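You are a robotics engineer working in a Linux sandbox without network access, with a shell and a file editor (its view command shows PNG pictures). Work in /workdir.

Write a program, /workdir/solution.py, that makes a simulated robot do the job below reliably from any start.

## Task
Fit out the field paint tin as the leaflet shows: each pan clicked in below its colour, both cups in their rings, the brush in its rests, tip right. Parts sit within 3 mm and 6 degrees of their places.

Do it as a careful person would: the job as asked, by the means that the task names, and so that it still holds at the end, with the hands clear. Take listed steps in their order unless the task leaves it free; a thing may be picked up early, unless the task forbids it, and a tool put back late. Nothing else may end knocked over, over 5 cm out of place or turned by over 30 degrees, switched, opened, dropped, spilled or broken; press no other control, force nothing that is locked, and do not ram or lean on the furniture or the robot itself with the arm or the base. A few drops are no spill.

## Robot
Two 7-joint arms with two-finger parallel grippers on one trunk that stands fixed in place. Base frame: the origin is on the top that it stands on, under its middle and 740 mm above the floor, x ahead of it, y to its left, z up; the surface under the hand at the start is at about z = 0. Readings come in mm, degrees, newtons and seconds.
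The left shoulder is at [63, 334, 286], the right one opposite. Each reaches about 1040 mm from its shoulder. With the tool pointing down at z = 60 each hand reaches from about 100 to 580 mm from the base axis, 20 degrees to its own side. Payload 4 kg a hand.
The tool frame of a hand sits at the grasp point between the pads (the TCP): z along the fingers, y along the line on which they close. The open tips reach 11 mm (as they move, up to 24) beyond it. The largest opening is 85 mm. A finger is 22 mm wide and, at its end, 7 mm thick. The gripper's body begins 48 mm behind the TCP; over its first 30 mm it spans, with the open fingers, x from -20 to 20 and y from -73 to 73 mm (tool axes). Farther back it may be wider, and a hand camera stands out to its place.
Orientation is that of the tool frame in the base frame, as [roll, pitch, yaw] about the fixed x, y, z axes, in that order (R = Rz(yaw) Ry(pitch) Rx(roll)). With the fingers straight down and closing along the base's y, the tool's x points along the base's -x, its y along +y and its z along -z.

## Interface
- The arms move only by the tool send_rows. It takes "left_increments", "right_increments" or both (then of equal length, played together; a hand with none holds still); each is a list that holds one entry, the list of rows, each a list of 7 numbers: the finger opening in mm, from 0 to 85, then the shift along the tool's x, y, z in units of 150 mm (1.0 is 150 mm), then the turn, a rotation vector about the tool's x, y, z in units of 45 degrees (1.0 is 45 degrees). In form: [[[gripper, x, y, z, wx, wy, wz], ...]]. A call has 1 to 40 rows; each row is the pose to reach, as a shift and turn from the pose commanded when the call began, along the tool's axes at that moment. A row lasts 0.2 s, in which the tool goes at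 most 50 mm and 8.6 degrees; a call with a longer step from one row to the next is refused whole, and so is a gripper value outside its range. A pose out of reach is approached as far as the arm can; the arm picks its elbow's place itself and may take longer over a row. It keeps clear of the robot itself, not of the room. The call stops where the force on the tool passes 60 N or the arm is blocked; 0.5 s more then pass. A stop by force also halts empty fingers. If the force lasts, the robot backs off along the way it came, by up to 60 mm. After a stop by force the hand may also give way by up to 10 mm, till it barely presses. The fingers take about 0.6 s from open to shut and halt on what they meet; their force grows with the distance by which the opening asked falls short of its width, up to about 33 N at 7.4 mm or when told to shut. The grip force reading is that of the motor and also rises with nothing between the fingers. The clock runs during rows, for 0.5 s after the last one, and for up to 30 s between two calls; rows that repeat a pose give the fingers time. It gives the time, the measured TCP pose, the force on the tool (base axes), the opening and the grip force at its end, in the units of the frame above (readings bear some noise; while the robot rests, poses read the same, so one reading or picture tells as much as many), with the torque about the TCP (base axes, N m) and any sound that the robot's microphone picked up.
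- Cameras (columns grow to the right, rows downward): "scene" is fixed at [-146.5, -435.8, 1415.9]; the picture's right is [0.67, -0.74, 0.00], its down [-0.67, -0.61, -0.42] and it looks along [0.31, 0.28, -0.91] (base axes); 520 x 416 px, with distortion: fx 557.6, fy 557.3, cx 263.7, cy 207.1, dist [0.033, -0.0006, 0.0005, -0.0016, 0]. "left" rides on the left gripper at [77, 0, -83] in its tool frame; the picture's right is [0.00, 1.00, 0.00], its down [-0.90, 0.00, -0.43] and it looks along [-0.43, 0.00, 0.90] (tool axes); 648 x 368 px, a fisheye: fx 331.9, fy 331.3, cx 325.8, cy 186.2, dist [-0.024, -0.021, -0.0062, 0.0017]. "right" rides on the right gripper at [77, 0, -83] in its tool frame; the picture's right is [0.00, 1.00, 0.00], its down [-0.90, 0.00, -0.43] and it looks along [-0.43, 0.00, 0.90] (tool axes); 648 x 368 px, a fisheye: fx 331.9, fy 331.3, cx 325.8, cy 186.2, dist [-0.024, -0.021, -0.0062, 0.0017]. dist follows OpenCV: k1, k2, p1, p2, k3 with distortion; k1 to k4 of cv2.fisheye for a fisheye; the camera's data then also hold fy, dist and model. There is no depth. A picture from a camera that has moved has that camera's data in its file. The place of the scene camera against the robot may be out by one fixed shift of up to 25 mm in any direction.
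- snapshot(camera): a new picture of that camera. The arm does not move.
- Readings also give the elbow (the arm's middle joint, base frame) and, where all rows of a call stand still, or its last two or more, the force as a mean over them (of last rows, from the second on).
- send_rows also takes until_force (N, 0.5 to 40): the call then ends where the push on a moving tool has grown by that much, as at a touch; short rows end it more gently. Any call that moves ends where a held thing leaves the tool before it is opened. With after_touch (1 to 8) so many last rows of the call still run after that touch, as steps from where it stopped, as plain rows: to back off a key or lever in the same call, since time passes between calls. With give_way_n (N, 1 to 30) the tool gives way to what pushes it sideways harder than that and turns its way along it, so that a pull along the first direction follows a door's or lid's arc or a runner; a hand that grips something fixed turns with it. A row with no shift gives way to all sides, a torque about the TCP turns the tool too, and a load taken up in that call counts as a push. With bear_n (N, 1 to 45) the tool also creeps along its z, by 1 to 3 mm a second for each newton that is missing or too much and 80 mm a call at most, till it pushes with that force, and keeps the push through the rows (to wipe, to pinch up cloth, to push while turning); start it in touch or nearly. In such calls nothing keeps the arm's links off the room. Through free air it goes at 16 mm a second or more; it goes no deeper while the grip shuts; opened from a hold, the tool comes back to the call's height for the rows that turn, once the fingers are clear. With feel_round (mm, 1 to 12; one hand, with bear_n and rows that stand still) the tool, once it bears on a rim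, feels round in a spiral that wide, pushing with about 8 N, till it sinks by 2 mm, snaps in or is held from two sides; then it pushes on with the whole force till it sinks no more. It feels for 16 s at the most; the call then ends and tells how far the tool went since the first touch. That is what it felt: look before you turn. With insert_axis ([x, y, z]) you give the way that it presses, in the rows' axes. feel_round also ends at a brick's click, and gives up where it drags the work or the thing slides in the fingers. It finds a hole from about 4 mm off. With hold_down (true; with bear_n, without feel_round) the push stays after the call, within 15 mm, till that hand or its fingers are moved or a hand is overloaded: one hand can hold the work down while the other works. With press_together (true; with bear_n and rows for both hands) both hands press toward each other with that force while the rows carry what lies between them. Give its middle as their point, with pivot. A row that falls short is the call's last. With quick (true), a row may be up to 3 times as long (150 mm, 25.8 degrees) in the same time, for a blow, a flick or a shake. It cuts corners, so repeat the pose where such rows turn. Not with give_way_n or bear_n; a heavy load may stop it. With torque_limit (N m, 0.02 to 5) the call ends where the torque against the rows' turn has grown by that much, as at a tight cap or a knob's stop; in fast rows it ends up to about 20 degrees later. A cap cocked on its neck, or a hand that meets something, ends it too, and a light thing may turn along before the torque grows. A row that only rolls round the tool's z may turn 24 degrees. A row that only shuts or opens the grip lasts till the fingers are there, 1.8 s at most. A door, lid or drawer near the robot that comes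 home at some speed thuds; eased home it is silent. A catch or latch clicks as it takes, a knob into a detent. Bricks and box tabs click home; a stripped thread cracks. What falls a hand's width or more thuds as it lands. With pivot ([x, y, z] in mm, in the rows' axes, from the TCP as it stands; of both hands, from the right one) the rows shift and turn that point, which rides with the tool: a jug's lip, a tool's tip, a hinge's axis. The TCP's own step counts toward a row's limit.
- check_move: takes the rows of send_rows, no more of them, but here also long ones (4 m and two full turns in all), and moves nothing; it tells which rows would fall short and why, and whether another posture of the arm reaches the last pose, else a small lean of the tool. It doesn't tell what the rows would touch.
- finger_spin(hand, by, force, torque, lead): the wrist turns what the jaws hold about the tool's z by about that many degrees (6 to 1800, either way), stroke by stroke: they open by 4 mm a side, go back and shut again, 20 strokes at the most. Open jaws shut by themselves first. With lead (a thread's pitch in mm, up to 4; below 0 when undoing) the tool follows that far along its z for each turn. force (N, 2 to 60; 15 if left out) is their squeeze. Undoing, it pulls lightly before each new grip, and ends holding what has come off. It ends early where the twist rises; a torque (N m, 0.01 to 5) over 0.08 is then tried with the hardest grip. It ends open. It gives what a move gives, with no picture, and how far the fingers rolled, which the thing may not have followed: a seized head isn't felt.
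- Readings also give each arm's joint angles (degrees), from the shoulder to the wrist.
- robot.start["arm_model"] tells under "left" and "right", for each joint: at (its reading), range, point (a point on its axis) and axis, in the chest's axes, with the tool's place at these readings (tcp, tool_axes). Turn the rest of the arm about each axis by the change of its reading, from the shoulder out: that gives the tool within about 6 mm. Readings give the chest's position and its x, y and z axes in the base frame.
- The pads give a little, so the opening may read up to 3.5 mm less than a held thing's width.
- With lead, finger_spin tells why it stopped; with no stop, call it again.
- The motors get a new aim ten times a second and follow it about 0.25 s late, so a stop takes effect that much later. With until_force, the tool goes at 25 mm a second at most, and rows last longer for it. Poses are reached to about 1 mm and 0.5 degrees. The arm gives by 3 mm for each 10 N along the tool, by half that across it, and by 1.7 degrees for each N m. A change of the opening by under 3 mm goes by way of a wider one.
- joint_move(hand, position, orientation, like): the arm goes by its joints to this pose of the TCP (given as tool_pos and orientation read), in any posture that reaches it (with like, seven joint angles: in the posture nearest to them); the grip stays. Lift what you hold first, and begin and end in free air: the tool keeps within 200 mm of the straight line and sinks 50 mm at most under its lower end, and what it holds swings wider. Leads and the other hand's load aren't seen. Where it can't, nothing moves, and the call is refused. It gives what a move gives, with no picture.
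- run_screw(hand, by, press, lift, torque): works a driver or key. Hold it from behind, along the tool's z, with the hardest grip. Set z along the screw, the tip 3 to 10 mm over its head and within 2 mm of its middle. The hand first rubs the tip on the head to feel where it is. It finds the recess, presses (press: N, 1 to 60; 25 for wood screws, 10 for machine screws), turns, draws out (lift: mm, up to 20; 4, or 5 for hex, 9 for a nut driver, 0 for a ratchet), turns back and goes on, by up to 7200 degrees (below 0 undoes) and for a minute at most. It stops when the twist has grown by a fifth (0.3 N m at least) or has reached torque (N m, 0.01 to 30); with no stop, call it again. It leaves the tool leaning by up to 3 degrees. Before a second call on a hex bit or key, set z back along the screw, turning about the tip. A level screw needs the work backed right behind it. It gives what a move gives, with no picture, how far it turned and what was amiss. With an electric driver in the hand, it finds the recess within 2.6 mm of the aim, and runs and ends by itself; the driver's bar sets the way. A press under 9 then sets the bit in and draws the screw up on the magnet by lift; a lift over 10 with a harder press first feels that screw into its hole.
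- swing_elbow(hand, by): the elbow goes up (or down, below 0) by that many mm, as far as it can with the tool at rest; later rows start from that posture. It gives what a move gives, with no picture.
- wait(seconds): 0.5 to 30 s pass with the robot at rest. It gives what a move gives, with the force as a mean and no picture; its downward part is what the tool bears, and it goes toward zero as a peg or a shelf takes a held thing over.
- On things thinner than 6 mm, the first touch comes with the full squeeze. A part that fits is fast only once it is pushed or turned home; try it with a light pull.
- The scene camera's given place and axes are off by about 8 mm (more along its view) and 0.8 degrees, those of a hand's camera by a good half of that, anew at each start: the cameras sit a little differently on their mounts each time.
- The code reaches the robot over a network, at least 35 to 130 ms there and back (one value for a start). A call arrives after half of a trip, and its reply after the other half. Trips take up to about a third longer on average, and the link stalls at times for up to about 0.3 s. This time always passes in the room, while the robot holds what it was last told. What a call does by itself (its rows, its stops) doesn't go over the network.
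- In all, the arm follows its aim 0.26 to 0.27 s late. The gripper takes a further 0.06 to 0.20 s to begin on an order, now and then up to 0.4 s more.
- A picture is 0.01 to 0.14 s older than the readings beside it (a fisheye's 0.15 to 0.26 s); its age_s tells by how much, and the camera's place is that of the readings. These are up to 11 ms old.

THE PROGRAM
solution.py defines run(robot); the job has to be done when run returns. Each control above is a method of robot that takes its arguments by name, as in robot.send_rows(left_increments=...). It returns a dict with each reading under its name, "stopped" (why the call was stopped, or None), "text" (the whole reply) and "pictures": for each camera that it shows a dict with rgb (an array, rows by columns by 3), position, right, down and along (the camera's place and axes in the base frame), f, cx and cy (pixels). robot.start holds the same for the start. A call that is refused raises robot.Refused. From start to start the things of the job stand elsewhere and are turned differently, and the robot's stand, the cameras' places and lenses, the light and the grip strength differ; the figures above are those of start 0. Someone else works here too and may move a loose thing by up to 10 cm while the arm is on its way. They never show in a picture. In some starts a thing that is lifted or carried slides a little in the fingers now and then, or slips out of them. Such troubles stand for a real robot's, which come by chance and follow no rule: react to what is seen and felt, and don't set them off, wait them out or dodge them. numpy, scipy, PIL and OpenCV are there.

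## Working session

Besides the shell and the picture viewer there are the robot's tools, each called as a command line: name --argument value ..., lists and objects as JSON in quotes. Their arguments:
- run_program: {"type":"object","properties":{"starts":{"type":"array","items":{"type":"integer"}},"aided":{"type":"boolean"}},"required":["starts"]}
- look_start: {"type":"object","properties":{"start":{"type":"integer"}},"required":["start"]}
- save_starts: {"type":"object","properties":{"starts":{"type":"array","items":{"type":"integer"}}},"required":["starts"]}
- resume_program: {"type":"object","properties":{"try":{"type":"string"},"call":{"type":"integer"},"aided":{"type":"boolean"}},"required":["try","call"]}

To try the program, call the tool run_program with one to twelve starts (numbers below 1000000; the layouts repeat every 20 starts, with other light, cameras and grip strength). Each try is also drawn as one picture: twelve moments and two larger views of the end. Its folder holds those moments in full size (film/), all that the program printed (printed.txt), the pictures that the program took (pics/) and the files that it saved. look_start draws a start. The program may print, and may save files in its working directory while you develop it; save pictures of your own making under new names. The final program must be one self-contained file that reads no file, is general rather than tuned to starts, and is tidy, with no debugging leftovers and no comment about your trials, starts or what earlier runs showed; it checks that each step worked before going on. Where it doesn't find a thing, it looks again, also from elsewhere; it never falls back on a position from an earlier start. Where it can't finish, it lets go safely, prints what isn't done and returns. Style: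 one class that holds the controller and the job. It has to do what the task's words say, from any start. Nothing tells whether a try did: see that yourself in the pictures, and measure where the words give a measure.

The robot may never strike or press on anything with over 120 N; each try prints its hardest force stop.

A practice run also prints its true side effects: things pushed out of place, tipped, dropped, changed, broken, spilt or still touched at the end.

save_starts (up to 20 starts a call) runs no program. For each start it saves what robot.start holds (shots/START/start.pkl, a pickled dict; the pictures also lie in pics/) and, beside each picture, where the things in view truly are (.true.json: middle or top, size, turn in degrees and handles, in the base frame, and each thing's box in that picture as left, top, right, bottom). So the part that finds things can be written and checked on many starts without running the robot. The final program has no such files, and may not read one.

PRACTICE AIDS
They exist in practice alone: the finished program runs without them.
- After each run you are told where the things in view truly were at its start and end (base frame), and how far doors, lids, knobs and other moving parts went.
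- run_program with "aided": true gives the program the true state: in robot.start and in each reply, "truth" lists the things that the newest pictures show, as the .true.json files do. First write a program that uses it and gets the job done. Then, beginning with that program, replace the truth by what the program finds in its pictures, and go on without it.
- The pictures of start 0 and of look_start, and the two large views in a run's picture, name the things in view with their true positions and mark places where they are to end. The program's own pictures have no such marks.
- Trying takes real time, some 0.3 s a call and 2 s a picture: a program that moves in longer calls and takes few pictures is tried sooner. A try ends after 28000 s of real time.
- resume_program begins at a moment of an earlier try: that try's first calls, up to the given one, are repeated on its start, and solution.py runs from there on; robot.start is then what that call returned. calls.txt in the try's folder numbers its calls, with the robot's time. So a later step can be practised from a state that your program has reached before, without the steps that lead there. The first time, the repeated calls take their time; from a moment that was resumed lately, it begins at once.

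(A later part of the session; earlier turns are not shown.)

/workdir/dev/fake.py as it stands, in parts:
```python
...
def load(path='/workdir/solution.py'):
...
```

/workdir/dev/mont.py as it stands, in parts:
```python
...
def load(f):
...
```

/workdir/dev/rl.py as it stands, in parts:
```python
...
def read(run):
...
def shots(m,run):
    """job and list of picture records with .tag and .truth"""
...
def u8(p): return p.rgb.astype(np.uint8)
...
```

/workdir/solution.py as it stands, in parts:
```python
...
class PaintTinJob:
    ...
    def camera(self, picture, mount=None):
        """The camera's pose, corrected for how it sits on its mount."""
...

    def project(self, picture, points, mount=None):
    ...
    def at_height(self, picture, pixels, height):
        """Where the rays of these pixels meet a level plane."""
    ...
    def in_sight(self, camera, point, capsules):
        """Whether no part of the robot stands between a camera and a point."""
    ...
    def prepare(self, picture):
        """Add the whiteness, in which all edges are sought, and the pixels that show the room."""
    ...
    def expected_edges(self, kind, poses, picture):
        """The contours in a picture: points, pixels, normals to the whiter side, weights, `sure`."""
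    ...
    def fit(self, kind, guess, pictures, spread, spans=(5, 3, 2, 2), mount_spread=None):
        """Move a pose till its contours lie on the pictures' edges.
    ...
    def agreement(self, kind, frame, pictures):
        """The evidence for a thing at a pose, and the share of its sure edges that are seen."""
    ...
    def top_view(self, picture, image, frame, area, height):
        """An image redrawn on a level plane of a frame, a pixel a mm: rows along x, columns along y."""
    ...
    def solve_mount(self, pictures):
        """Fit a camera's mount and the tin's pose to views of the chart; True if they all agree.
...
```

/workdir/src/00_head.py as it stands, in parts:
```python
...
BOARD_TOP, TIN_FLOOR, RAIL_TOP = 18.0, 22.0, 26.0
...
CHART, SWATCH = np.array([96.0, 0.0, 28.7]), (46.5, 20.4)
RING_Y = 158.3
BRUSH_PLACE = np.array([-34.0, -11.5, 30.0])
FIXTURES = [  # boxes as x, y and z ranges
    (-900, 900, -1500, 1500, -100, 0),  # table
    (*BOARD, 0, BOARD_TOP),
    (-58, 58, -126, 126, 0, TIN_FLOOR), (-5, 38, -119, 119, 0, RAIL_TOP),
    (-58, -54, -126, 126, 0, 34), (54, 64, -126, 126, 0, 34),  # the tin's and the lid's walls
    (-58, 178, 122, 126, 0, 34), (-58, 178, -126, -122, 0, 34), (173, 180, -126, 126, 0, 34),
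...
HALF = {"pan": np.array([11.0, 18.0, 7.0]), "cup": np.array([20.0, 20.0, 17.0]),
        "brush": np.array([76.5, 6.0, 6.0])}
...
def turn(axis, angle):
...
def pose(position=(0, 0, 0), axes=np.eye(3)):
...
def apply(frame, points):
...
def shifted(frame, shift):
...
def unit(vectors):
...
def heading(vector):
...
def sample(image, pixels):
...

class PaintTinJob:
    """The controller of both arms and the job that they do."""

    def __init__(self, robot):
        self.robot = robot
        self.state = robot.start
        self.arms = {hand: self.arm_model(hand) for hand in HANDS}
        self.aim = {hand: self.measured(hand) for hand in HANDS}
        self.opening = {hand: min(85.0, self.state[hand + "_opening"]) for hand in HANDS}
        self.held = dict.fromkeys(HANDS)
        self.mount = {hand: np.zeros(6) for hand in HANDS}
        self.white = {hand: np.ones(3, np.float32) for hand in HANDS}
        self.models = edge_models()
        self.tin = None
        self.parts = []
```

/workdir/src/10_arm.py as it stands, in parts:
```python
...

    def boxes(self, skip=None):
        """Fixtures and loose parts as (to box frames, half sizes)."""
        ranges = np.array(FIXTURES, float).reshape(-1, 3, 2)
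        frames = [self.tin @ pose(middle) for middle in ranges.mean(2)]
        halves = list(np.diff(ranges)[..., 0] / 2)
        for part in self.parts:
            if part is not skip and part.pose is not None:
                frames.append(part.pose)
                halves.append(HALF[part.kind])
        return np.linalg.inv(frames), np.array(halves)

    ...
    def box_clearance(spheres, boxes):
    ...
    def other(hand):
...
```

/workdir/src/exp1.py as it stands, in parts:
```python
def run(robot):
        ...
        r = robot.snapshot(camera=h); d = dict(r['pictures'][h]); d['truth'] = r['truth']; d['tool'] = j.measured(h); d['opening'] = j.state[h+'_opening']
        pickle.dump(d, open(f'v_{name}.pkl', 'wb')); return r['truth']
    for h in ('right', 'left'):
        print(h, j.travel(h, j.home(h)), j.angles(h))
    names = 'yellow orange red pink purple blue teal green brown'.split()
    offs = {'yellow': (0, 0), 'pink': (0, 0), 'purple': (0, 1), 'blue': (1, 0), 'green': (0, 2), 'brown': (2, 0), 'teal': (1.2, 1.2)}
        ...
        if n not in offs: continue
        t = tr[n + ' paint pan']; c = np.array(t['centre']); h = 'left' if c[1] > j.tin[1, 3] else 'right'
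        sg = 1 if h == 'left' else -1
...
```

```bash
cd /workdir; python3 - <<'E'
s=open('src/00_head.py').read()
s=s.replace('''class PaintTinJob:''','''def stances(kind, leaning):
    """The ways in which a part may lie, each with its lowest point at height 0."""
    yaws = turn(Z, np.arange(0, 360, 3.0 if kind == "brush" else 10.0)[:, None])
    if kind == "brush":
        return np.array([pose(axes @ X * along + 6 * Z, axes @ turn(Y, tilt)) for axes in yaws
                         for along in range(-56, 57, 8) for tilt in ((-6, 6) if leaning else (0,))])
    tilts = [tilt for tilt in range(0, 181, 15) if (tilt % 90 != 0) == leaning]
    rows = []
    for tilt in tilts:
        for axis in (X, Y) if kind == "pan" and tilt % 180 else (X,):
            axes = turn(axis, tilt)
            depth = np.abs(axes[2]) @ HALF[kind]
            count = 36 if tilt % 180 else 18 if kind == "pan" else 1
            rows += [pose(depth * Z, yaw @ axes) for yaw in yaws[:count]]
    return np.array(rows)


def box_points(half, spacing):
    grid = np.meshgrid(*[np.linspace(-h, h, 2 + int(2 * h / spacing)) for h in half])
    return np.stack(grid, -1).reshape(-1, 3)


def spheres_at(points, radius=0.0):
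    return np.column_stack([points, np.broadcast_to(radius, len(points))])


class PaintTinJob:''')
s=s.replace('''        self.tin = None
''','''        self.stances = {(kind, leaning): stances(kind, leaning) for kind in HALF for leaning in (False, True)}
        self.tin = None
''')
open('src/00_head.py','w').write(s)
E
cat > src/40_find.py <<'E'

    # ------------------------------------------------------------------ finding parts

    def floor(self, points):
        """The height of the fixtures under points."""
        local, ranges = apply(np.linalg.inv(self.tin), points)[..., None, :], np.array(FIXTURES)
        over = ((local[..., :2] >= ranges[:, 0:4:2]) & (local[..., :2] <= ranges[:, 1:4:2])).all(-1)
        return (over * ranges[:, 5]).max(-1) + self.tin[2, 3]

    def shows(self, picture, point):
        """How large a mm at a point is in the picture, or 0 where the picture doesn't show it."""
        eye = self.camera(picture)[:3, 3]
        pixels = self.project(picture, point + np.array([0 * X, 8 * X, -8 * X, 8 * Y, -8 * Y]))
        if sample(picture.seen, pixels).min() < 0.99 or not self.in_sight(eye, point, picture.robot):
            return 0.0
        return picture.focus[0] / np.linalg.norm(point - eye) * max(0.0, unit(eye - point)[2]) ** 0.5

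    def spots(self, picture, in_tin=False):
        """Points where something small is darker or whiter than its ground, the plainest first."""
        area, height = (-230, 218, -500, 500), 22
        view = self.top_view(picture, picture.whiteness, self.tin, area, height)
        seen = self.top_view(picture, picture.seen, self.tin, area, height) > 0.99
        wide, narrow = np.ones((47, 47), np.uint8), np.ones((6, 6), np.uint8)
        dark, white = (cv2.morphologyEx(cv2.morphologyEx(view, hat, wide), cv2.MORPH_OPEN, narrow)
                       for hat in (cv2.MORPH_BLACKHAT, cv2.MORPH_TOPHAT))
        rough = cv2.blur(np.minimum(cv2.morphologyEx(view, cv2.MORPH_GRADIENT, np.ones((3, 3))), 0.2), (29, 29))
        contrast = cv2.GaussianBlur(np.maximum(dark, white) * seen, (0, 0), 4)
        peaks = (contrast >= cv2.dilate(contrast, np.ones((21, 21)))) & (contrast > 0.1) & (rough > 0.03)
        found = []
        for row, column in np.argwhere(peaks):
            x, y = area[0] + row, area[2] + column
            point = apply(self.tin, (x, y, height))
            within = -68 < x < 184 and abs(y) < 135 or abs(x) < 28 and abs(y) < 192
            size = self.shows(picture, point)
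            if within == in_tin and size > 0.7:
                found.append(Record(picture=picture, point=point, rank=size * min(contrast[row, column], 0.3)))
        return sorted(found, key=lambda spot: -spot.rank)

    @staticmethod
    def edge_maps(picture):
        """For 16 ways to the whiter side, then for either side: is an edge near? Padded all round."""
        if picture.slopes is None:
            down, right = np.gradient(picture.whiteness)
            slopes = [right * np.cos(angle) + down * np.sin(angle) for angle in np.arange(16) * np.pi / 8]
            steepest = np.hypot(right, down)
            maps = [cv2.blur(cv2.dilate(np.float32(np.clip((slope - 0.012) / 0.04, 0, 1) * (slope > 0.85 * steepest)),
                                        np.ones((3, 3))), (4, 4)) for slope in slopes]
            maps += [np.maximum(maps[k], maps[k - 8]) for k in range(8)]
            picture.slopes = np.pad(np.int8(100 * (np.array(maps) - 0.4) * picture.seen), ((0, 0), (200, 200), (200, 200)))
        return picture.slopes

    def rough_scores(self, kind, poses, shifts, picture):
        """The evidence in a picture for each pose under each level shift."""
        maps = self.edge_maps(picture)
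        _, pixels, normals, weights, sure = self.expected_edges(kind, poses, picture)
        ways = np.round(np.arctan2(normals[..., 1], normals[..., 0]) * 8 / np.pi).astype(int) % 16
        strides = np.array([1, maps.shape[2]])
        index = np.where(sure, ways, 16 + ways % 8) * maps[0].size \
            + np.clip(np.round(pixels), -100, np.array(picture.seen.shape[::-1]) + 99).astype(int) @ strides \
            + 200 * strides.sum()
        ahead, behind = (self.project(picture, poses[:, None, :3, 3] + way * np.array([X, Y])) for way in (5, -5))
        moves = np.clip(np.round(shifts @ (ahead - behind) / 10), -99, 99).astype(int) @ strides
        return np.array([maps.take(move[:, None] + row[weight > 0.02]) @ weight[weight > 0.02]
                         for move, row, weight in zip(moves, index, weights)]) / 100

    def face_colours(self, frame, picture):
        """For each face of a pan, the paint's first: its area in the picture and its colours."""
        eye, faces = self.camera(picture)[:3, 3], []
        for axis, sign in ((2, 1), (2, -1), (0, 1), (0, -1), (1, 1), (1, -1)):
            half = HALF["pan"] * (np.arange(3) != axis)
            middle = (HALF["pan"] - half) * sign
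            pixels = self.project(picture, apply(frame, middle + np.unique(box_points(0.65 * half, 5), axis=0)))
            sight, seen = eye - apply(frame, middle), sample(picture.seen, pixels) > 0.99
            area = 4 * half[half > 0].prod() * max(0, sign * frame[:3, axis] @ unit(sight)) \
                * picture.focus[0] ** 2 / (sight @ sight) * seen.mean()
            faces.append((area, sample(picture.rgb, pixels)[seen] / self.white[picture.hand]))
        return faces

    def colour_evidence(self, frame, pictures):
        """Paint has to be coloured and the rest of a pan white."""
        evidence = 0.0
        for picture in pictures:
            for k, (area, colours) in enumerate(self.face_colours(frame, picture)):
                if area > 0:
                    coloured = np.clip((np.ptp(colours, axis=1) / (colours.max(1) + 10) - 0.17) / 0.12, 0, 1).mean()
                    evidence += min(area, 1500) / 150 * (1.5 * coloured - 1 if k == 0 else -0.5 * coloured)
        return evidence

    def judge(self, kind, guess, pictures):
        """Fit a part that lies about as guessed and weigh the evidence for it."""
        flat = np.abs(guess[2, :3]).max() > np.cos(np.radians(3))
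        spread = (6, 6, 0.4, 0.5, 0.5, 10) if flat else (6, 6, 4, 10, 10, 10)
        frame = self.fit(kind, guess, pictures, np.diag(spread) ** 2)
        evidence, share = self.agreement(kind, frame, pictures)
        if kind == "pan":
            evidence += self.colour_evidence(frame, pictures)
            gap = self.box_clearance(spheres_at(apply(frame, box_points(HALF[kind], 3))), self.boxes(parts=[]))
            evidence -= 0.1 * abs(evidence) * np.clip(abs(gap) - 2, 0, 3)
        return Record(kind=kind, pose=frame, evidence=evidence * (1 if flat else 0.85), share=share,
                      pictures=list(pictures))

    def search(self, kind, spot, pictures, radius=12):
        """The likeliest pose of a part of this kind on a spot's line of sight."""
        pixel = self.project(spot.picture, spot.point)
        around = spot.point + box_points(np.array([26, 26, 0]), 3.5)
        levels = np.unique(self.floor(around).round(1))
        levels = levels[levels < 45]
        if not len(levels):
            return None
        radius = 4 if kind == "brush" else radius
        shifts = np.mgrid[-radius:radius + 1:2, -radius:radius + 1:2].reshape(2, -1).T
        guesses = []
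        for leaning in (False, True)[:len(levels)]:
            heights = levels if not leaning else levels[:-1]
            if kind == "brush":
                heights = np.unique(np.append(heights, BRUSH_REST + self.tin[2, 3]))
            poses = np.concatenate([shifted(self.stances[kind, leaning], level * Z) for level in heights[:4]])
            poses[:, :2, 3] += self.at_height(spot.picture, pixel, poses[:, 2, 3])[:, :2]
            scores = sum(self.rough_scores(kind, poses, shifts, picture) for picture in pictures)
            ups = []
            for k in np.argsort(-scores.max(1)):
                up = np.append(poses[k, 2, :3], poses[k, 2, 3] / 20)
                ahead = poses[k, :3, 0 if kind == "brush" else 2]
                if all(np.abs(up - other).max() > 0.1 or ahead @ way < 0 for other, way in ups):
                    ups.append((up, ahead))
                    guesses.append(shifted(poses[k], np.append(shifts[scores[k].argmax()], 0)))
                    if len(ups) == 6:
                        break
        return max((self.judge(kind, guess, pictures) for guess in guesses), key=lambda part: part.evidence)

    def covers(self, part, spot):
        """Whether a spot's line of sight passes through a part or close by."""
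        eye = self.camera(spot.picture)[:3, 3]
        line = spot.point + np.arange(-60, 60, 3.0)[:, None] * unit(eye - spot.point)
        return self.box_clearance(spheres_at(line), (np.linalg.inv([part.pose]), HALF[part.kind][None])) < 7

    def detect(self, pictures, kinds=tuple(HALF), known=(), in_tin=False):
        """The parts that these pictures show, other than the known ones."""
        found = []
        spots = [spot for picture in pictures for spot in self.spots(picture, in_tin)]
        tried = []
        for spot in sorted(spots, key=lambda spot: -spot.rank):
            if any(self.covers(part, spot) for part in [*known, *found]) \
                    or sum(np.linalg.norm(spot.point - point) < 12 for point in tried) > 1:
                continue
            tried.append(spot.point)
            views = sorted(pictures, key=lambda picture: -self.shows(picture, spot.point))[:3]
            views = [picture for picture in views if self.shows(picture, spot.point) > 0.6]
            best = []
            for kind in kinds:
                part = self.search(kind, spot, views)
                if DEBUG and part: print("DBG  ", spot.point.round(), round(spot.rank, 2), kind, len(views), part.pose[:3, 3].round(), part.pose[2, :3].round(1), round(part.evidence, 1), round(part.share, 2))
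                if part and part.share > 0.7 and part.evidence > 5 \
                        and all(self.overlap(part, other) < 3 for other in [*known, *found]):
                    best.append(part)
                    if part.share > 0.85 and part.evidence > 20:
                        break
            if best:
                found.append(max(best, key=lambda part: part.evidence))
        return found

    def overlap(self, part, other):
        points = spheres_at(apply(part.pose, box_points(0.8 * HALF[part.kind], 4)))
        return -self.box_clearance(points, (np.linalg.inv([other.pose]), HALF[other.kind][None]))

    def balance(self, pictures):
        """Take a camera's white from the inside of the tin and of its lid."""
        points = apply(self.tin, np.vstack([box_points(np.array([15, 110, 0]), 5) + middle
                                            for middle in ((-28, 0, TIN_FLOOR), (155, 0, CHART[2]))]))
        colours = []
        for picture in pictures:
            pixels = self.project(picture, points)
            colours.append(sample(picture.rgb, pixels)[sample(picture.seen, pixels) > 0.99])
        colours = np.vstack(colours)
        colours = colours[(colours.max(1) < 248) & (colours.min(1) > 90)]
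        if len(colours) > 20:
            white = np.median(colours / colours.max(1, keepdims=True), 0)
            self.white[pictures[0].hand] = np.float32(white / white.mean())
E
python3 - <<'E'
s=open('/workdir/src/10_arm.py').read()
s=s.replace('''    def boxes(self, skip=None):''','''    def boxes(self, skip=None, parts=None):''').replace('''        for part in self.parts:
            if part is not skip''','''        for part in self.parts if parts is None else parts:
            if part is not skip''')
open('/workdir/src/10_arm.py','w').write(s)
s=open('/workdir/src/00_head.py').read()
s=s.replace('RING_Y = 158.3\n','RING_Y, BRUSH_REST = 158.3, 24.0\nDEBUG = False\n')
open('/workdir/src/00_head.py','w').write(s)
E
cat > dev/ev.py <<'E'
from rl import *
def truth_parts(T):
    return [t for t in T if any(k in t['name'] for k in ('paint pan','cup','brush'))]
def compare(m,p,T):
    ts=[t for t in truth_parts(T) if p.kind in t['name'].replace('paint','')]
    if not ts: return None,'FALSE'
    t=min(ts,key=lambda t:np.linalg.norm(t['centre']-p.pose[:3,3])); d=p.pose[:3,3]-t['centre']
    tilt=np.degrees(np.arccos(np.clip(p.pose[2,2],-1,1)))
    bad=np.abs(d).max()>2 or (p.kind!='brush' and abs(tilt-t['tilt'])>6)
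    return t,'%s %s d=%s tilt %d/%d head(x %d y %d z %d)/%d'%('BAD' if bad else 'ok ',t['name'],d.round(1),tilt,t['tilt'],*[m.heading(p.pose[:3,k]) for k in range(3)],t['yaw'])
def setup(m,s):
    j,P=shots(m,s)
    for h in ('left','right'):
        C=[j.prepare(p) for p in P if p.tag=='cal' and p.hand==h]
        if len(C)==6: C=[C[i] for i in (0,3,1,4,5)]
        assert j.solve_mount(C); j.balance(C)
    for p in P: j.prepare(p)
    return j,P
def draw(j,p,parts):
    im=cv2.resize(u8(p),None,fx=2,fy=2,interpolation=cv2.INTER_CUBIC)
    for q in parts:
        _,px,_,w,_=j.expected_edges(q.kind,q.pose[None],p)
        for u in px[0][w[0]>.02]: cv2.circle(im,tuple((u*2+.5).round().astype(int).tolist()),1,(255,0,255),-1)
    return im
E
cat > dev/t_det.py <<'E'
from ev import *
import time
m=load(); m.DEBUG=len(sys.argv)==2
for s in map(int,sys.argv[1:]):
    j,P=setup(m,s); T=P[0].truth+[t for p in P for t in p.truth]
    t0=time.time(); F=j.detect([p for p in P if p.tag=='survey'])
    print('==',s,j.white,len(F),round(time.time()-t0,1))
    for p in F: print('  ',p.kind,p.pose[:3,3].round(),len(p.pictures),round(p.evidence,1),round(p.share,2),compare(m,p,T)[1])
E
cat > build.sh <<'E'
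#!/bin/sh
cd /workdir/src; cat [0-9][0-9]_*.py "$@" > ../solution.py
E
chmod +x build.sh; ./build.sh; python3 dev/t_det.py 107
```

```text
DBG   [ 338. -430.   22.] 0.43 pan 2 [ 331. -430.   25.] [-0. -0.  1.] 43.1 0.91
DBG   [ 112. -419.   22.] 0.43 pan 3 [ 102. -426.   11.] [-1.  0.  0.] 26.2 0.9
DBG   [ 359. -353.   22.] 0.42 pan 2 [ 347. -356.   36.] [-0.  1. -0.] -1.4 0.42
DBG   [ 359. -353.   22.] 0.42 cup 2 [ 346. -346.   38.] [0. 1. 0.] -0.7 0.0
DBG   [ 359. -353.   22.] 0.42 brush 2 [ 298. -355.   30.] [-0. -0.  1.] 29.6 0.81
DBG   [ 300. -429.   22.] 0.41 pan 2 [ 311. -434.   36.] [-0.  1.  0.] -4.5 0.32
DBG   [ 300. -429.   22.] 0.41 cup 2 [ 291. -436.   38.] [-0.  1. -0.] -0.6 0.0
DBG   [ 300. -429.   22.] 0.41 brush 2 [ 262. -433.   30.] [-0. -0.  1.] -7.2 0.29
DBG   [ 271. -426.   22.] 0.41 pan 2 [ 261. -430.   25.] [0. 0. 1.] 37.4 0.87
DBG   [324. 110.  22.] 0.41 pan 2 [330. 110.  25.] [-0. -0.  1.] 39.3 0.93
DBG   [217. 242.  22.] 0.41 pan 3 [220. 233.  25.] [0. 0. 1.] 49.9 0.86
DBG   [349. 183.  22.] 0.41 pan 2 [341. 180.  25.] [ 0. -0.  1.] 37.5 0.93
DBG   [105. 185.  22.] 0.41 pan 3 [105. 184.  11.] [-1.  0.  0.] 20.6 0.92
DBG   [120.  83.  22.] 0.4 pan 3 [119.  72.  11.] [-1.  0. -0.] 17.5 0.85
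DBG   [120.  83.  22.] 0.4 cup 3 [111.  71.  24.] [ 0.   1.  -0.2] -0.5 0.0
DBG   [120.  83.  22.] 0.4 brush 3 [125. 126.   6.] [-0. -0.  1.] -1.8 0.37
DBG   [ 427. -390.   22.] 0.4 pan 1 [ 435. -402.   36.] [-0.  1.  0.] -0.2 0.34
DBG   [ 427. -390.   22.] 0.4 cup 1 [ 410. -400.   35.] [0. 0. 1.] 21.3 0.95
DBG   [295. 120.  22.] 0.4 pan 2 [311. 118.  36.] [0. 1. 0.] -2.3 0.39
DBG   [295. 120.  22.] 0.4 cup 2 [295. 113.  38.] [-0.  1.  0.] -0.7 0.0
DBG   [295. 120.  22.] 0.4 brush 2 [328. 126.  24.] [0. 0. 1.] -8.4 0.24
DBG   [ 296. -426.   22.] 0.4 pan 2 [ 296. -434.   25.] [ 0.  0. -1.] -4.7 0.29
DBG   [ 296. -426.   22.] 0.4 cup 2 [ 300. -425.   38.] [-0.  1. -0.] -0.9 0.0
DBG   [ 296. -426.   22.] 0.4 brush 2 [ 262. -433.   30.] [-0.  0.  1.] -7.1 0.29
DBG   [384.  74.  22.] 0.39 pan 2 [379.  66.  36.] [0. 1. 0.] -1.9 0.34
DBG   [384.  74.  22.] 0.39 cup 2 [380.  66.  38.] [ 0.  1. -0.] -0.3 0.0
DBG   [384.  74.  22.] 0.39 brush 2 [434. 107.  30.] [ 0. -0.  1.] -6.7 0.2
DBG   [ 327. -390.   22.] 0.39 pan 2 [ 320. -380.   38.] [ 0.   0.9 -0.5] -1.2 0.56
DBG   [ 327. -390.   22.] 0.39 cup 2 [ 331. -380.   51.] [ 0.   0.9 -0.5] -0.0 0.0
DBG   [ 327. -390.   22.] 0.39 brush 2 [ 324. -370.   26.] [0.1 0.  1. ] -5.6 0.29
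DBG   [266. 255.  22.] 0.39 pan 1 [273. 256.  29.] [-1.  0.  0.] 4.0 0.56
DBG   [266. 255.  22.] 0.39 cup 1 [253. 241.  24.] [ 0.   1.  -0.3] -0.0 0.0
DBG   [266. 255.  22.] 0.39 brush 1 [297. 253.  30.] [-0.  0.  1.] 1.2 0.42
DBG   [ 145. -315.   22.] 0.39 pan 3 [ 136. -324.    7.] [-1.   0.   0.2] -4.3 0.37
DBG   [ 145. -315.   22.] 0.39 cup 3 [ 151. -324.   26.] [ 0.   0.9 -0.5] -1.4 0.0
DBG   [ 145. -315.   22.] 0.39 brush 3 [ 206. -339.    7.] [-0.1 -0.   1. ] -16.3 0.15
DBG   [ 138. -124.   22.] 0.38 pan 3 [ 136. -108.   13.] [-1.   0.   0.2] 3.2 0.52
DBG   [ 138. -124.   22.] 0.38 cup 3 [ 146. -116.   24.] [-0.   1.  -0.1] -0.8 0.0
DBG   [ 138. -124.   22.] 0.38 brush 3 [ 132. -153.    6.] [-0.1  0.   1. ] -7.7 0.29
DBG   [263. 124.  22.] 0.38 pan 3 [260. 110.  25.] [-0.  0.  1.] 48.9 0.92
DBG   [383.  55.  22.] 0.38 pan 2 [380.  56.  25.] [ 0.  0. -1.] -1.1 0.36
DBG   [383.  55.  22.] 0.38 cup 2 [382.  51.  35.] [ 0. -0.  1.] 33.5 0.97
DBG   [ 266. -337.   22.] 0.37 pan 3 [ 257. -342.   28.] [-0.9  0.1 -0.3] 5.4 0.53
DBG   [ 266. -337.   22.] 0.37 cup 3 [ 277. -347.   54.] [-0.   1.   0.3] 2.0 0.0
DBG   [ 266. -337.   22.] 0.37 brush 3 [ 301. -346.   24.] [ 0.2 -0.   1. ] -3.0 0.36
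DBG   [293. 123.  22.] 0.37 pan 2 [279. 119.  36.] [-0.  1.  0.] -3.6 0.36
DBG   [293. 123.  22.] 0.37 cup 2 [296. 116.  38.] [-0.  1.  0.] -1.1 0.0
DBG   [293. 123.  22.] 0.37 brush 2 [327. 127.  30.] [-0.  0.  1.] -5.4 0.3
DBG   [288. 254.  22.] 0.36 pan 1 [275. 256.  29.] [-1.  0.  0.] 4.0 0.56
DBG   [288. 254.  22.] 0.36 cup 1 [294. 241.  24.] [-0.   1.   0.3] -0.4 0.0
DBG   [288. 254.  22.] 0.36 brush 1 [297. 253.  30.] [-0.  0.  1.] 1.3 0.42
DBG   [ 123. -335.   22.] 0.36 pan 3 [ 132. -327.    6.] [-0.9  0.  -0.5] -4.4 0.33
DBG   [ 123. -335.   22.] 0.36 cup 3 [ 115. -356.   38.] [0. 1. 0.] -2.0 0.0
DBG   [ 123. -335.   22.] 0.36 brush 3 [ 125. -381.   14.] [-0.1  0.   1. ] -1.3 0.38
DBG   [ 265. -374.   22.] 0.36 pan 3 [ 251. -367.   34.] [-0.7 -0.   0.7] -0.2 0.38
DBG   [ 265. -374.   22.] 0.36 cup 3 [ 249. -378.   44.] [ 0.   0.9 -0.5] 0.2 0.0
DBG   [ 265. -374.   22.] 0.36 brush 3 [ 299. -365.   33.] [-0.1 -0.   1. ] -7.9 0.29
DBG   [ 325. -390.   22.] 0.36 pan 2 [ 321. -382.   39.] [-1.  -0.1 -0.3] -4.5 0.31
DBG   [ 325. -390.   22.] 0.36 cup 2 [ 312. -383.   42.] [-0.   1.  -0.3] -0.2 0.0
DBG   [ 325. -390.   22.] 0.36 brush 2 [ 324. -370.   28.] [0.1 0.  1. ] -4.5 0.31
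DBG   [253.  81.  22.] 0.36 pan 3 [260.  89.  28.] [-0.1  0.1 -1. ] -0.3 0.42
DBG   [253.  81.  22.] 0.36 cup 3 [265.  97.  38.] [-0.  1.  0.] -0.1 0.44
DBG   [253.  81.  22.] 0.36 brush 3 [245.  54.  30.] [-0.  0.  1.] -8.1 0.27
DBG   [ 445. -489.   22.] 0.36 pan 2 [ 449. -491.   11.] [-0.1  0.1 -1. ] 0.6 0.54
DBG   [ 445. -489.   22.] 0.36 cup 2 [ 435. -494.   24.] [ 0.   1.  -0.3] 0.5 0.0
DBG   [ 445. -489.   22.] 0.36 brush 2 [ 453. -544.   31.] [ 0.2 -0.   1. ] -0.8 0.37
DBG   [251.  82.  22.] 0.35 pan 3 [259.  89.  27.] [ 0.1  0.1 -1. ] -0.4 0.42
DBG   [251.  82.  22.] 0.35 cup 3 [256. 103.  42.] [-0.   1.  -0.3] 0.3 0.25
DBG   [251.  82.  22.] 0.35 brush 3 [242.  50.  28.] [0.1 0.  1. ] -5.2 0.29
DBG   [ 473. -349.   22.] 0.35 pan 1 [ 492. -336.   10.] [-0.3  0.1 -1. ] -0.9 0.29
DBG   [ 473. -349.   22.] 0.35 cup 1 [ 478. -340.   27.] [-0.1  0.8 -0.6] 1.9 0.81
DBG   [ 473. -349.   22.] 0.35 brush 1 [ 461. -331.   31.] [0.1 0.  1. ] 3.4 0.53
DBG   [ 225. -368.   22.] 0.35 pan 3 [ 243. -359.   39.] [-0.9  0.   0.5] 1.8 0.41
DBG   [ 225. -368.   22.] 0.35 cup 3 [ 248. -380.   44.] [-0.   0.9 -0.5] 0.3 0.0
DBG   [ 225. -368.   22.] 0.35 brush 3 [ 284. -364.   34.] [-0.1  0.   1. ] 4.5 0.45
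DBG   [ 281. -376.   22.] 0.35 pan 3 [ 285. -372.   36.] [-0.  1.  0.] -10.7 0.25
DBG   [ 281. -376.   22.] 0.35 cup 3 [ 259. -376.   38.] [0. 1. 0.] -2.2 0.0
DBG   [ 281. -376.   22.] 0.35 brush 3 [ 299. -368.   30.] [-0.  0.  1.] -15.5 0.22
DBG   [ 473. -481.   22.] 0.34 pan 2 [ 487. -497.    6.] [-1.   0.  -0.3] 0.2 0.46
DBG   [ 473. -481.   22.] 0.34 cup 2 [ 482. -489.   26.] [-0.   0.9  0.5] -0.3 0.0
DBG   [ 473. -481.   22.] 0.34 brush 2 [ 476. -546.    8.] [ 0.1 -0.   1. ] 1.8 0.44
DBG   [ 473. -325.   22.] 0.34 pan 1 [ 483. -312.   15.] [-0.   0.5 -0.9] 0.9 0.44
DBG   [ 473. -325.   22.] 0.34 cup 1 [ 478. -337.   24.] [-0.   1.  -0.3] 1.2 0.0
DBG   [ 473. -325.   22.] 0.34 brush 1 [ 460. -335.   33.] [-0.3 -0.   0.9] 4.0 0.56
DBG   [  80. -386.   22.] 0.33 pan 2 [  65. -375.   11.] [-1.  0. -0.] -5.1 0.22
DBG   [  80. -386.   22.] 0.33 cup 2 [  88. -397.   20.] [ 0.  1. -0.] -1.1 0.0
DBG   [  80. -386.   22.] 0.33 brush 2 [  17. -368.    6.] [-0.  0.  1.] -13.4 0.13
DBG   [ 300. -378.   22.] 0.33 pan 3 [ 278. -371.   37.] [0.1 0.9 0.5] -3.9 0.32
DBG   [ 300. -378.   22.] 0.33 cup 3 [ 275. -379.   50.] [-0.   1.   0.2] -1.3 0.28
DBG   [ 300. -378.   22.] 0.33 brush 3 [ 353. -357.   23.] [-0.2 -0.   1. ] -13.1 0.2
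DBG   [190. 276.  22.] 0.33 pan 3 [189. 270.   9.] [-0.3  0.  -1. ] -6.2 0.22
DBG   [190. 276.  22.] 0.33 cup 3 [178. 270.  20.] [ 0.  1. -0.] -1.1 0.13
DBG   [190. 276.  22.] 0.33 brush 3 [229. 336.   6.] [0.1 0.  1. ] -8.7 0.0
DBG   [ 124. -338.   22.] 0.32 pan 3 [ 123. -356.   36.] [ 0.  1. -0.] -10.4 0.12
DBG   [ 124. -338.   22.] 0.32 cup 3 [ 112. -351.   26.] [-0.   0.9 -0.5] -1.3 0.0
DBG   [ 124. -338.   22.] 0.32 brush 3 [ 125. -387.   14.] [-0.1 -0.   1. ] -2.2 0.37
DBG   [450.  -1.  22.] 0.31 pan 2 [458.  13.  38.] [-0.8  0.  -0.6] 0.9 0.42
DBG   [450.  -1.  22.] 0.31 cup 2 [449.  -6.  26.] [0.  0.9 0.5] 0.2 0.0
DBG   [450.  -1.  22.] 0.31 brush 2 [390.   1.  30.] [-0.  0.  1.] 15.5 0.64
DBG   [  80. -387.   22.] 0.3 pan 2 [  59. -373.   11.] [-1. -0.  0.] -3.8 0.26
DBG   [  80. -387.   22.] 0.3 cup 2 [  90. -398.   20.] [-0.  1. -0.] -1.1 0.0
DBG   [  80. -387.   22.] 0.3 brush 2 [  13. -366.    6.] [-0.  0.  1.] -9.9 0.19
DBG   [371.  94.  22.] 0.3 pan 2 [355. 112.  36.] [-0.  1. -0.] -4.2 0.21
DBG   [371.  94.  22.] 0.3 cup 2 [369. 113.  38.] [ 0.  1. -0.] -0.0 0.0
DBG   [371.  94.  22.] 0.3 brush 2 [373.  35.  24.] [-0. -0.  1.] -7.7 0.26
DBG   [ 271. -536.   22.] 0.29 pan 1 [ 284. -549.   19.] [0.  1.  0.3] -0.1 0.0
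DBG   [ 271. -536.   22.] 0.29 cup 1 [ 283. -529.   24.] [ 0.   1.  -0.3] 0.6 0.0
DBG   [ 271. -536.   22.] 0.29 brush 1 [ 278. -582.   30.] [-0.1 -0.   1. ] -1.4 0.17
DBG   [472.  89.  22.] 0.29 pan 1 [477.  96.  31.] [-0.9  0.  -0.3] 2.6 0.59
DBG   [472.  89.  22.] 0.29 cup 1 [483.  91.  20.] [-0.  1.  0.] 0.6 0.0
DBG   [472.  89.  22.] 0.29 brush 1 [471.  54.  30.] [-0. -0.  1.] 2.7 0.47
DBG   [391.  93.  22.] 0.28 pan 2 [390.  94.  36.] [0. 1. 0.] -5.4 0.16
DBG   [391.  93.  22.] 0.28 cup 2 [368. 110.  38.] [ 0.  1. -0.] -0.3 0.0
DBG   [391.  93.  22.] 0.28 brush 2 [355.  44.  24.] [0. 0. 1.] -10.4 0.23
DBG   [ 128. -120.   22.] 0.28 pan 3 [ 122. -113.   13.] [-1.   0.   0.1] 4.0 0.5
DBG   [ 128. -120.   22.] 0.28 cup 3 [ 117. -115.   24.] [ 0.   1.  -0.2] -2.3 0.0
DBG   [ 128. -120.   22.] 0.28 brush 3 [ 125. -143.    6.] [-0.2 -0.   1. ] -2.0 0.37
DBG   [472.  67.  22.] 0.27 pan 1 [486.  52.  13.] [-0.9  0.  -0.3] 2.7 0.59
DBG   [472.  67.  22.] 0.27 cup 1 [470.  63.  42.] [-0.   1.   0.3] 0.4 0.0
DBG   [472.  67.  22.] 0.27 brush 1 [474. 111.  24.] [-0.  0.  1.] 2.3 0.47
DBG   [129. -38.  22.] 0.27 pan 3 [136. -30.  11.] [-1.   0.   0.2] 1.8 0.48
DBG   [129. -38.  22.] 0.27 cup 3 [123. -48.  38.] [0. 1. 0.] -2.4 0.0
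DBG   [129. -38.  22.] 0.27 brush 3 [125.  17.   6.] [0. 0. 1.] 2.4 0.42
DBG   [ 296. -529.   22.] 0.27 pan 1 [ 285. -542.   18.] [0. 1. 0.] -0.7 0.0
DBG   [ 296. -529.   22.] 0.27 cup 1 [ 283. -529.   24.] [-0.   1.   0.3] 0.6 0.0
DBG   [ 296. -529.   22.] 0.27 brush 1 [ 289. -582.   30.] [-0.1 -0.   1. ] -1.2 0.18
DBG   [127. 136.  22.] 0.27 pan 3 [136. 140.   5.] [-1.  -0.   0.2] -1.4 0.45
DBG   [127. 136.  22.] 0.27 cup 3 [118. 149.  38.] [ 0.  1. -0.] -2.0 0.0
DBG   [127. 136.  22.] 0.27 brush 3 [126.  81.   8.] [-0.2 -0.   1. ] -8.1 0.27
DBG   [303.  20.  22.] 0.27 pan 3 [274.  19.  44.] [0. 1. 0.] -0.9 0.4
DBG   [303.  20.  22.] 0.27 cup 3 [269.  25.  52.] [-0.   0.5 -0.9] 1.0 0.45
DBG   [303.  20.  22.] 0.27 brush 3 [312. -40.  25.] [ 0.1 -0.   1. ] 5.0 0.52
DBG   [472.  34.  22.] 0.26 pan 1 [477.  51.  30.] [-0.9  0.  -0.3] 2.0 0.54
DBG   [472.  34.  22.] 0.26 cup 1 [470.  33.  42.] [-0.   1.   0.3] 0.4 0.0
DBG   [472.  34.  22.] 0.26 brush 1 [471.  94.  30.] [ 0. -0.  1.] 3.4 0.51
DBG   [128. -89.  22.] 0.26 pan 3 [136. -98.  13.] [-1.   0.   0.2] 3.4 0.52
DBG   [128. -89.  22.] 0.26 cup 3 [130. -90.  20.] [-0.  1.  0.] -2.3 0.0
DBG   [128. -89.  22.] 0.26 brush 3 [ 125. -125.    5.] [-0.2  0.   1. ] -4.5 0.34
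DBG   [472.  18.  22.] 0.25 pan 1 [486.  17.  13.] [-0.9  0.  -0.3] 1.6 0.53
DBG   [472.  18.  22.] 0.25 cup 1 [466.  17.  44.] [ 0.   0.5 -0.9] 0.5 0.45
DBG   [472.  18.  22.] 0.25 brush 1 [474.  55.  24.] [ 0.1 -0.   1. ] 2.2 0.46
DBG   [ 464. -483.   22.] 0.25 pan 2 [ 487. -497.    6.] [-1.   0.  -0.3] 0.2 0.46
DBG   [ 464. -483.   22.] 0.25 cup 2 [ 469. -490.   26.] [-0.   0.9  0.5] -0.4 0.0
DBG   [ 464. -483.   22.] 0.25 brush 2 [ 475. -542.    9.] [-0.2 -0.   1. ] 1.6 0.43
DBG   [ 116. -492.   22.] 0.24 pan 3 [ 102. -483.   20.] [-0.   1.   0.2] -7.0 0.0
DBG   [ 116. -492.   22.] 0.24 cup 3 [ 112. -484.   20.] [-0.  1. -0.] -0.1 0.0
DBG   [ 116. -492.   22.] 0.24 brush 3 [ 126. -429.   24.] [0.1 0.  1. ] -4.6 0.34
DBG   [ 184. -511.   22.] 0.24 pan 3 [ 176. -505.    8.] [-1.  -0.   0.2] -5.7 0.31
DBG   [ 184. -511.   22.] 0.24 cup 3 [ 196. -523.   24.] [-0.   1.  -0.3] -1.7 0.0
DBG   [ 184. -511.   22.] 0.24 brush 3 [ 240. -518.    6.] [-0.2 -0.   1. ] -3.7 0.32
DBG   [ 127. -155.   22.] 0.23 pan 3 [ 135. -170.   12.] [-1.   0.1  0.2] 0.9 0.48
DBG   [ 127. -155.   22.] 0.23 cup 3 [ 113. -153.   20.] [ 0.  1. -0.] -2.4 0.36
DBG   [ 127. -155.   22.] 0.23 brush 3 [ 125. -179.   24.] [-0. -0.  1.] 1.4 0.41
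DBG   [25. 53. 22.] 0.23 pan 1 [ 8. 38. 11.] [-1. -0.  0.] -0.0 0.32
DBG   [25. 53. 22.] 0.23 cup 1 [11. 40. 20.] [0. 1. 0.] -0.0 0.0
DBG   [25. 53. 22.] 0.23 brush 1 [-19.  66.  30.] [0. 0. 1.] 0.7 0.43
DBG   [ 473. -568.   22.] 0.23 pan 1 [ 480. -586.    7.] [-0. -0. -1.] -2.2 0.24
DBG   [ 473. -568.   22.] 0.23 cup 1 [ 487. -581.   20.] [ 0.  1. -0.] -0.0 0.0
DBG   [ 473. -568.   22.] 0.23 brush 1 [ 454. -511.   30.] [ 0. -0.  1.] 1.8 0.44
DBG   [ 246. -389.   22.] 0.23 pan 1 [ 243. -383.   38.] [-0.   1.  -0.2] -0.0 0.53
DBG   [ 246. -389.   22.] 0.23 cup 1 [ 256. -382.   38.] [-0.  1.  0.] 0.1 0.0
DBG   [ 246. -389.   22.] 0.23 brush 1 [ 289. -360.   31.] [-0.1 -0.   1. ] -4.0 0.19
DBG   [127.  20.  22.] 0.22 pan 3 [136.   7.  12.] [-1.   0.   0.2] 0.6 0.45
DBG   [127.  20.  22.] 0.22 cup 3 [117.  33.  20.] [-0.  1.  0.] -1.4 0.0
DBG   [127.  20.  22.] 0.22 brush 3 [125.  17.   6.] [0. 0. 1.] 2.4 0.42
DBG   [426. 252.  22.] 0.22 pan 1 [422. 261.  13.] [-1.   0.  -0.2] 2.5 0.55
DBG   [426. 252.  22.] 0.22 cup 1 [438. 264.  22.] [-0.   0.3 -1. ] 0.2 0.38
DBG   [426. 252.  22.] 0.22 brush 1 [424. 253.  24.] [-0.  0.  1.] 3.1 0.51
DBG   [ 473. -583.   22.] 0.22 pan 1 [ 464. -577.   18.] [-0.  1. -0.] -2.5 0.07
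DBG   [ 473. -583.   22.] 0.22 cup 1 [ 488. -596.   20.] [-0.  1.  0.] 0.1 0.0
DBG   [ 473. -583.   22.] 0.22 brush 1 [ 454. -516.   30.] [ 0. -0.  1.] 2.0 0.45
DBG   [ 73. 270.  22.] 0.22 pan 3 [ 82. 278.  18.] [0. 1. 0.] -8.0 0.15
DBG   [ 73. 270.  22.] 0.22 cup 3 [ 69. 283.  20.] [-0.  1. -0.] -2.6 0.0
DBG   [ 73. 270.  22.] 0.22 brush 3 [ 19. 292.  30.] [-0.  0.  1.] -11.9 0.18
DBG   [262. 246.  22.] 0.21 pan 2 [250. 248.   7.] [-0.9  0.   0.5] 1.3 0.51
DBG   [262. 246.  22.] 0.21 cup 2 [252. 236.  26.] [ 0.   0.9 -0.5] -0.4 0.0
DBG   [262. 246.  22.] 0.21 brush 2 [296. 257.   9.] [-0.1  0.   1. ] -0.5 0.38
DBG   [ 473. -615.   22.] 0.21 pan 1 [ 480. -636.    7.] [ 0. -0. -1.] -0.2 0.34
DBG   [ 473. -615.   22.] 0.21 cup 1 [ 488. -628.   20.] [ 0.  1. -0.] 0.1 0.0
DBG   [ 473. -615.   22.] 0.21 brush 1 [ 454. -552.   30.] [ 0. -0.  1.] 4.7 0.54
DBG   [ 127. -203.   22.] 0.21 pan 3 [ 122. -197.   15.] [-1.  -0.   0.1] 0.0 0.45
DBG   [ 127. -203.   22.] 0.21 cup 3 [ 115. -202.   20.] [-0.  1.  0.] -1.8 0.0
DBG   [ 127. -203.   22.] 0.21 brush 3 [ 124. -250.    8.] [-0.2  0.   1. ] -0.9 0.38
DBG   [119. 322.  22.] 0.21 pan 2 [102. 340.  11.] [-1. -0.  0.] -3.6 0.19
DBG   [119. 322.  22.] 0.21 cup 2 [105. 332.  20.] [-0.  1.  0.] -0.8 0.0
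DBG   [119. 322.  22.] 0.21 brush 2 [ 82. 383.   6.] [-0.  0.  1.] -6.3 0.2
DBG   [101. 282.  22.] 0.2 pan 3 [ 91. 302.   7.] [ 0.  0. -1.] -7.6 0.21
DBG   [101. 282.  22.] 0.2 cup 3 [113. 273.  20.] [-0.  1. -0.] -2.1 0.0
DBG   [101. 282.  22.] 0.2 brush 3 [152. 258.  30.] [-0. -0.  1.] -17.8 0.18
DBG   [445. 224.  22.] 0.2 pan 1 [457. 240.  12.] [-0.5 -0.  -0.9] -1.8 0.34
DBG   [445. 224.  22.] 0.2 cup 1 [452. 216.  24.] [-0.   1.  -0.3] 0.2 0.0
DBG   [445. 224.  22.] 0.2 brush 1 [466. 283.   6.] [0.1 0.  1. ] -1.7 0.18
DBG   [127. -25.  22.] 0.19 pan 3 [136. -34.  12.] [-1.  -0.   0.2] 1.7 0.48
DBG   [127. -25.  22.] 0.19 cup 3 [117. -18.  38.] [ 0.  1. -0.] -2.2 0.0
DBG   [127. -25.  22.] 0.19 brush 3 [125.  16.  24.] [ 0. -0.  1.] 1.3 0.41
DBG   [ 321. -512.   22.] 0.19 pan 2 [ 321. -507.    7.] [-0.9  0.  -0.4] -0.7 0.36
DBG   [ 321. -512.   22.] 0.19 cup 2 [ 310. -523.   24.] [0.  1.  0.3] -1.2 0.0
DBG   [ 321. -512.   22.] 0.19 brush 2 [ 369. -513.   25.] [0.1 0.  1. ] -0.3 0.39
DBG   [ 181. -512.   22.] 0.18 pan 3 [ 176. -505.    8.] [-1.  -0.   0.2] -6.1 0.3
DBG   [ 181. -512.   22.] 0.18 cup 3 [ 194. -525.   24.] [-0.   1.  -0.3] -1.5 0.0
DBG   [ 181. -512.   22.] 0.18 brush 3 [ 238. -518.    7.] [-0.2 -0.   1. ] -4.0 0.32
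DBG   [ 343. -512.   22.] 0.18 pan 2 [ 339. -507.    7.] [-0.9 -0.  -0.4] -1.2 0.35
DBG   [ 343. -512.   22.] 0.18 cup 2 [ 330. -523.   24.] [-0.   1.   0.3] -1.4 0.0
DBG   [ 343. -512.   22.] 0.18 brush 2 [ 363. -513.   25.] [0.1 0.  1. ] -0.1 0.39
DBG   [ 51. -40.  22.] 0.17 pan 2 [ 37. -29.  18.] [-0.  1.  0.] -4.8 0.25
DBG   [ 51. -40.  22.] 0.17 cup 2 [ 37. -33.  20.] [-0.  1.  0.] -1.1 0.0
DBG   [ 51. -40.  22.] 0.17 brush 2 [-17. -26.   6.] [ 0. -0.  1.] -0.5 0.38
DBG   [ 130. -238.   22.] 0.17 pan 3 [ 135. -228.    6.] [-1.  -0.   0.3] -2.4 0.43
DBG   [ 130. -238.   22.] 0.17 cup 3 [ 143. -225.   38.] [-0.  1.  0.] -1.8 0.0
DBG   [ 130. -238.   22.] 0.17 brush 3 [ 125. -265.   14.] [-0.  0.  1.] -2.8 0.36
DBG   [ 208. -511.   22.] 0.17 pan 2 [ 204. -503.    8.] [-0.4 -0.  -0.9] -4.9 0.26
DBG   [ 208. -511.   22.] 0.17 cup 2 [ 196. -523.   24.] [-0.   1.  -0.3] -1.0 0.0
DBG   [ 208. -511.   22.] 0.17 brush 2 [ 264. -518.    7.] [-0.2 -0.   1. ] -3.4 0.31
DBG   [ 127. -113.   22.] 0.17 pan 3 [ 122. -113.   13.] [-1.  -0.   0.1] 3.9 0.5
DBG   [ 127. -113.   22.] 0.17 cup 3 [115. -98.  24.] [-0.   1.  -0.2] -2.3 0.0
DBG   [ 127. -113.   22.] 0.17 brush 3 [125. -79.   7.] [0. 0. 1.] -4.7 0.33
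DBG   [466. 184.  22.] 0.16 pan 1 [477. 188.  31.] [-0.9 -0.  -0.3] 2.9 0.66
DBG   [466. 184.  22.] 0.16 cup 1 [480. 175.  20.] [-0.  1. -0.] 0.7 0.0
DBG   [466. 184.  22.] 0.16 brush 1 [485. 133.   5.] [ 0.2 -0.   1. ] 0.6 0.41
DBG   [127. -57.  22.] 0.16 pan 3 [136. -64.  12.] [-1.   0.   0.2] 2.7 0.49
DBG   [127. -57.  22.] 0.16 cup 3 [115. -52.  20.] [0. 1. 0.] -2.4 0.0
DBG   [127. -57.  22.] 0.16 brush 3 [125.  16.   6.] [-0.  0.  1.] 3.0 0.43
DBG   [ 361. -512.   22.] 0.16 pan 2 [ 379. -507.    8.] [-0.9 -0.  -0.5] -1.6 0.33
DBG   [ 361. -512.   22.] 0.16 cup 2 [ 370. -523.   24.] [0.  1.  0.3] -1.0 0.0
DBG   [ 361. -512.   22.] 0.16 brush 2 [ 364. -513.   25.] [0.1 0.  1. ] 0.1 0.39
DBG   [ 127. -253.   22.] 0.16 pan 3 [ 135. -233.    6.] [-1.  -0.   0.3] -2.2 0.43
DBG   [ 127. -253.   22.] 0.16 cup 3 [ 114. -239.   20.] [0. 1. 0.] -2.8 0.0
DBG   [ 127. -253.   22.] 0.16 brush 3 [ 124. -183.    9.] [-0.1  0.   1. ] -0.9 0.38
DBG   [ 126. -146.   22.] 0.15 pan 3 [ 136. -145.   12.] [-1.   0.   0.2] 1.5 0.48
DBG   [ 126. -146.   22.] 0.15 cup 3 [ 114. -150.   20.] [-0.  1.  0.] -1.9 0.0
DBG   [ 126. -146.   22.] 0.15 brush 3 [ 125. -180.   30.] [ 0. -0.  1.] 0.3 0.4
DBG   [128. 322.  22.] 0.15 pan 2 [105. 332.  11.] [-1. -0.  0.] -4.5 0.19
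DBG   [128. 322.  22.] 0.15 cup 2 [134. 314.  20.] [-0.  1.  0.] -1.2 0.0
DBG   [128. 322.  22.] 0.15 brush 2 [ 99. 366.  30.] [0. 0. 1.] -3.7 0.28
DBG   [210. 104.  22.] 0.14 pan 3 [217.  94.  36.] [0. 1. 0.] -11.1 0.03
DBG   [210. 104.  22.] 0.14 cup 3 [218. 110.  38.] [0. 1. 0.] -3.9 0.0
DBG   [210. 104.  22.] 0.14 brush 3 [271. 107.  30.] [ 0. -0.  1.] -14.1 0.23
DBG   [ 343. -511.   22.] 0.14 pan 2 [ 338. -507.    8.] [-0.9  0.  -0.4] -1.6 0.34
DBG   [ 343. -511.   22.] 0.14 cup 2 [ 339. -522.   24.] [0.  1.  0.3] -1.5 0.0
DBG   [ 343. -511.   22.] 0.14 brush 2 [ 357. -513.   24.] [0. 0. 1.] -0.8 0.38
DBG   [ 389. -512.   22.] 0.14 pan 1 [ 384. -504.   12.] [-1.   0.  -0.2] -0.5 0.34
DBG   [ 389. -512.   22.] 0.14 cup 1 [ 393. -519.   24.] [0.  1.  0.3] -0.5 0.0
DBG   [ 389. -512.   22.] 0.14 brush 1 [ 414. -518.    6.] [-0.  0.  1.] 0.7 0.41
DBG   [ 411. -512.   22.] 0.14 pan 1 [ 428. -502.   20.] [ 0.   1.  -0.2] 0.3 0.41
DBG   [ 411. -512.   22.] 0.14 cup 1 [ 427. -525.   20.] [0. 1. 0.] -0.0 0.0
DBG   [ 411. -512.   22.] 0.14 brush 1 [ 414. -518.    6.] [-0.  0.  1.] 0.7 0.41
DBG   [359. 251.  22.] 0.14 pan 1 [344. 261.  13.] [-1.   0.1 -0.2] 0.5 0.43
DBG   [359. 251.  22.] 0.14 cup 1 [348. 261.  26.] [-0.   0.9 -0.5] -0.3 0.0
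DBG   [359. 251.  22.] 0.14 brush 1 [419. 250.  30.] [0. 0. 1.] 3.1 0.5
DBG   [308. 178.  22.] 0.13 pan 2 [321. 182.  36.] [ 0.  1. -0.] -2.0 0.38
DBG   [308. 178.  22.] 0.13 cup 2 [299. 187.  38.] [ 0.  1. -0.] -1.3 0.0
DBG   [308. 178.  22.] 0.13 brush 2 [316. 172.  30.] [ 0. -0.  1.] -13.8 0.18
DBG   [172. 251.  22.] 0.09 pan 3 [168. 248.   6.] [-0.9  0.   0.5] -0.4 0.46
DBG   [172. 251.  22.] 0.09 cup 3 [185. 237.  26.] [-0.   0.9 -0.5] -1.5 0.0
DBG   [172. 251.  22.] 0.09 brush 3 [186. 253.  24.] [0.1 0.  1. ] -5.0 0.32
== 107 {'left': array([1.02, 1.  , 0.99], dtype=float32), 'right': array([1.05, 1.  , 0.95], dtype=float32)} 12 85.0
   pan [ 331. -430.   25.] 2 43.1 0.91 ok  purple paint pan d=[0.6 0.  0.2] tilt 0/0 head(x 94 y -175 z 179)/-86
   pan [ 102. -426.   11.] 3 26.2 0.9 ok  orange paint pan d=[ 0.9 -0.4 -0.2] tilt 89/90 head(x 141 y -133 z 136)/-17
   brush [ 298. -355.   30.] 2 29.6 0.81 ok  pocket brush d=[-1.1 -0.2  0.3] tilt 0/90 head(x 0 y 90 z 1)/-90
   pan [ 261. -430.   25.] 2 37.4 0.87 ok  green paint pan d=[ 0.8 -0.2  0.2] tilt 0/0 head(x 98 y -171 z -46)/-82
   pan [330. 110.  25.] 2 39.3 0.93 ok  blue paint pan d=[0.5 0.1 0.1] tilt 0/0 head(x 89 y 179 z 124)/-90
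   pan [220. 233.  25.] 3 49.9 0.86 ok  yellow paint pan d=[ 0.8  0.  -0. ] tilt 0/0 head(x 33 y 123 z -60)/-146
   pan [341. 180.  25.] 2 37.5 0.93 ok  pink paint pan d=[ 0.7 -0.1  0. ] tilt 0/0 head(x 81 y 171 z -168)/-98
   pan [105. 184.  11.] 3 20.6 0.92 ok  red paint pan d=[ 0.6 -0.1  0.1] tilt 89/90 head(x -163 y -90 z 179)/40
   pan [119.  72.  11.] 3 17.5 0.85 ok  teal paint pan d=[1.1 0.3 0. ] tilt 90/90 head(x 130 y 99 z 9)/11
   cup [ 410. -400.   35.] 1 21.3 0.95 ok  water cup d=[0.4 0.  0.3] tilt 0/0 head(x 0 y 89 z -166)/-90
   pan [260. 110.  25.] 3 48.9 0.92 ok  brown paint pan d=[0.4 0.1 0. ] tilt 0/0 head(x 87 y 177 z 69)/-93
   cup [382.  51.  35.] 2 33.5 0.97 ok  water cup d=[0.3 0.1 0.1] tilt 0/0 head(x 0 y 89 z 145)/99
```

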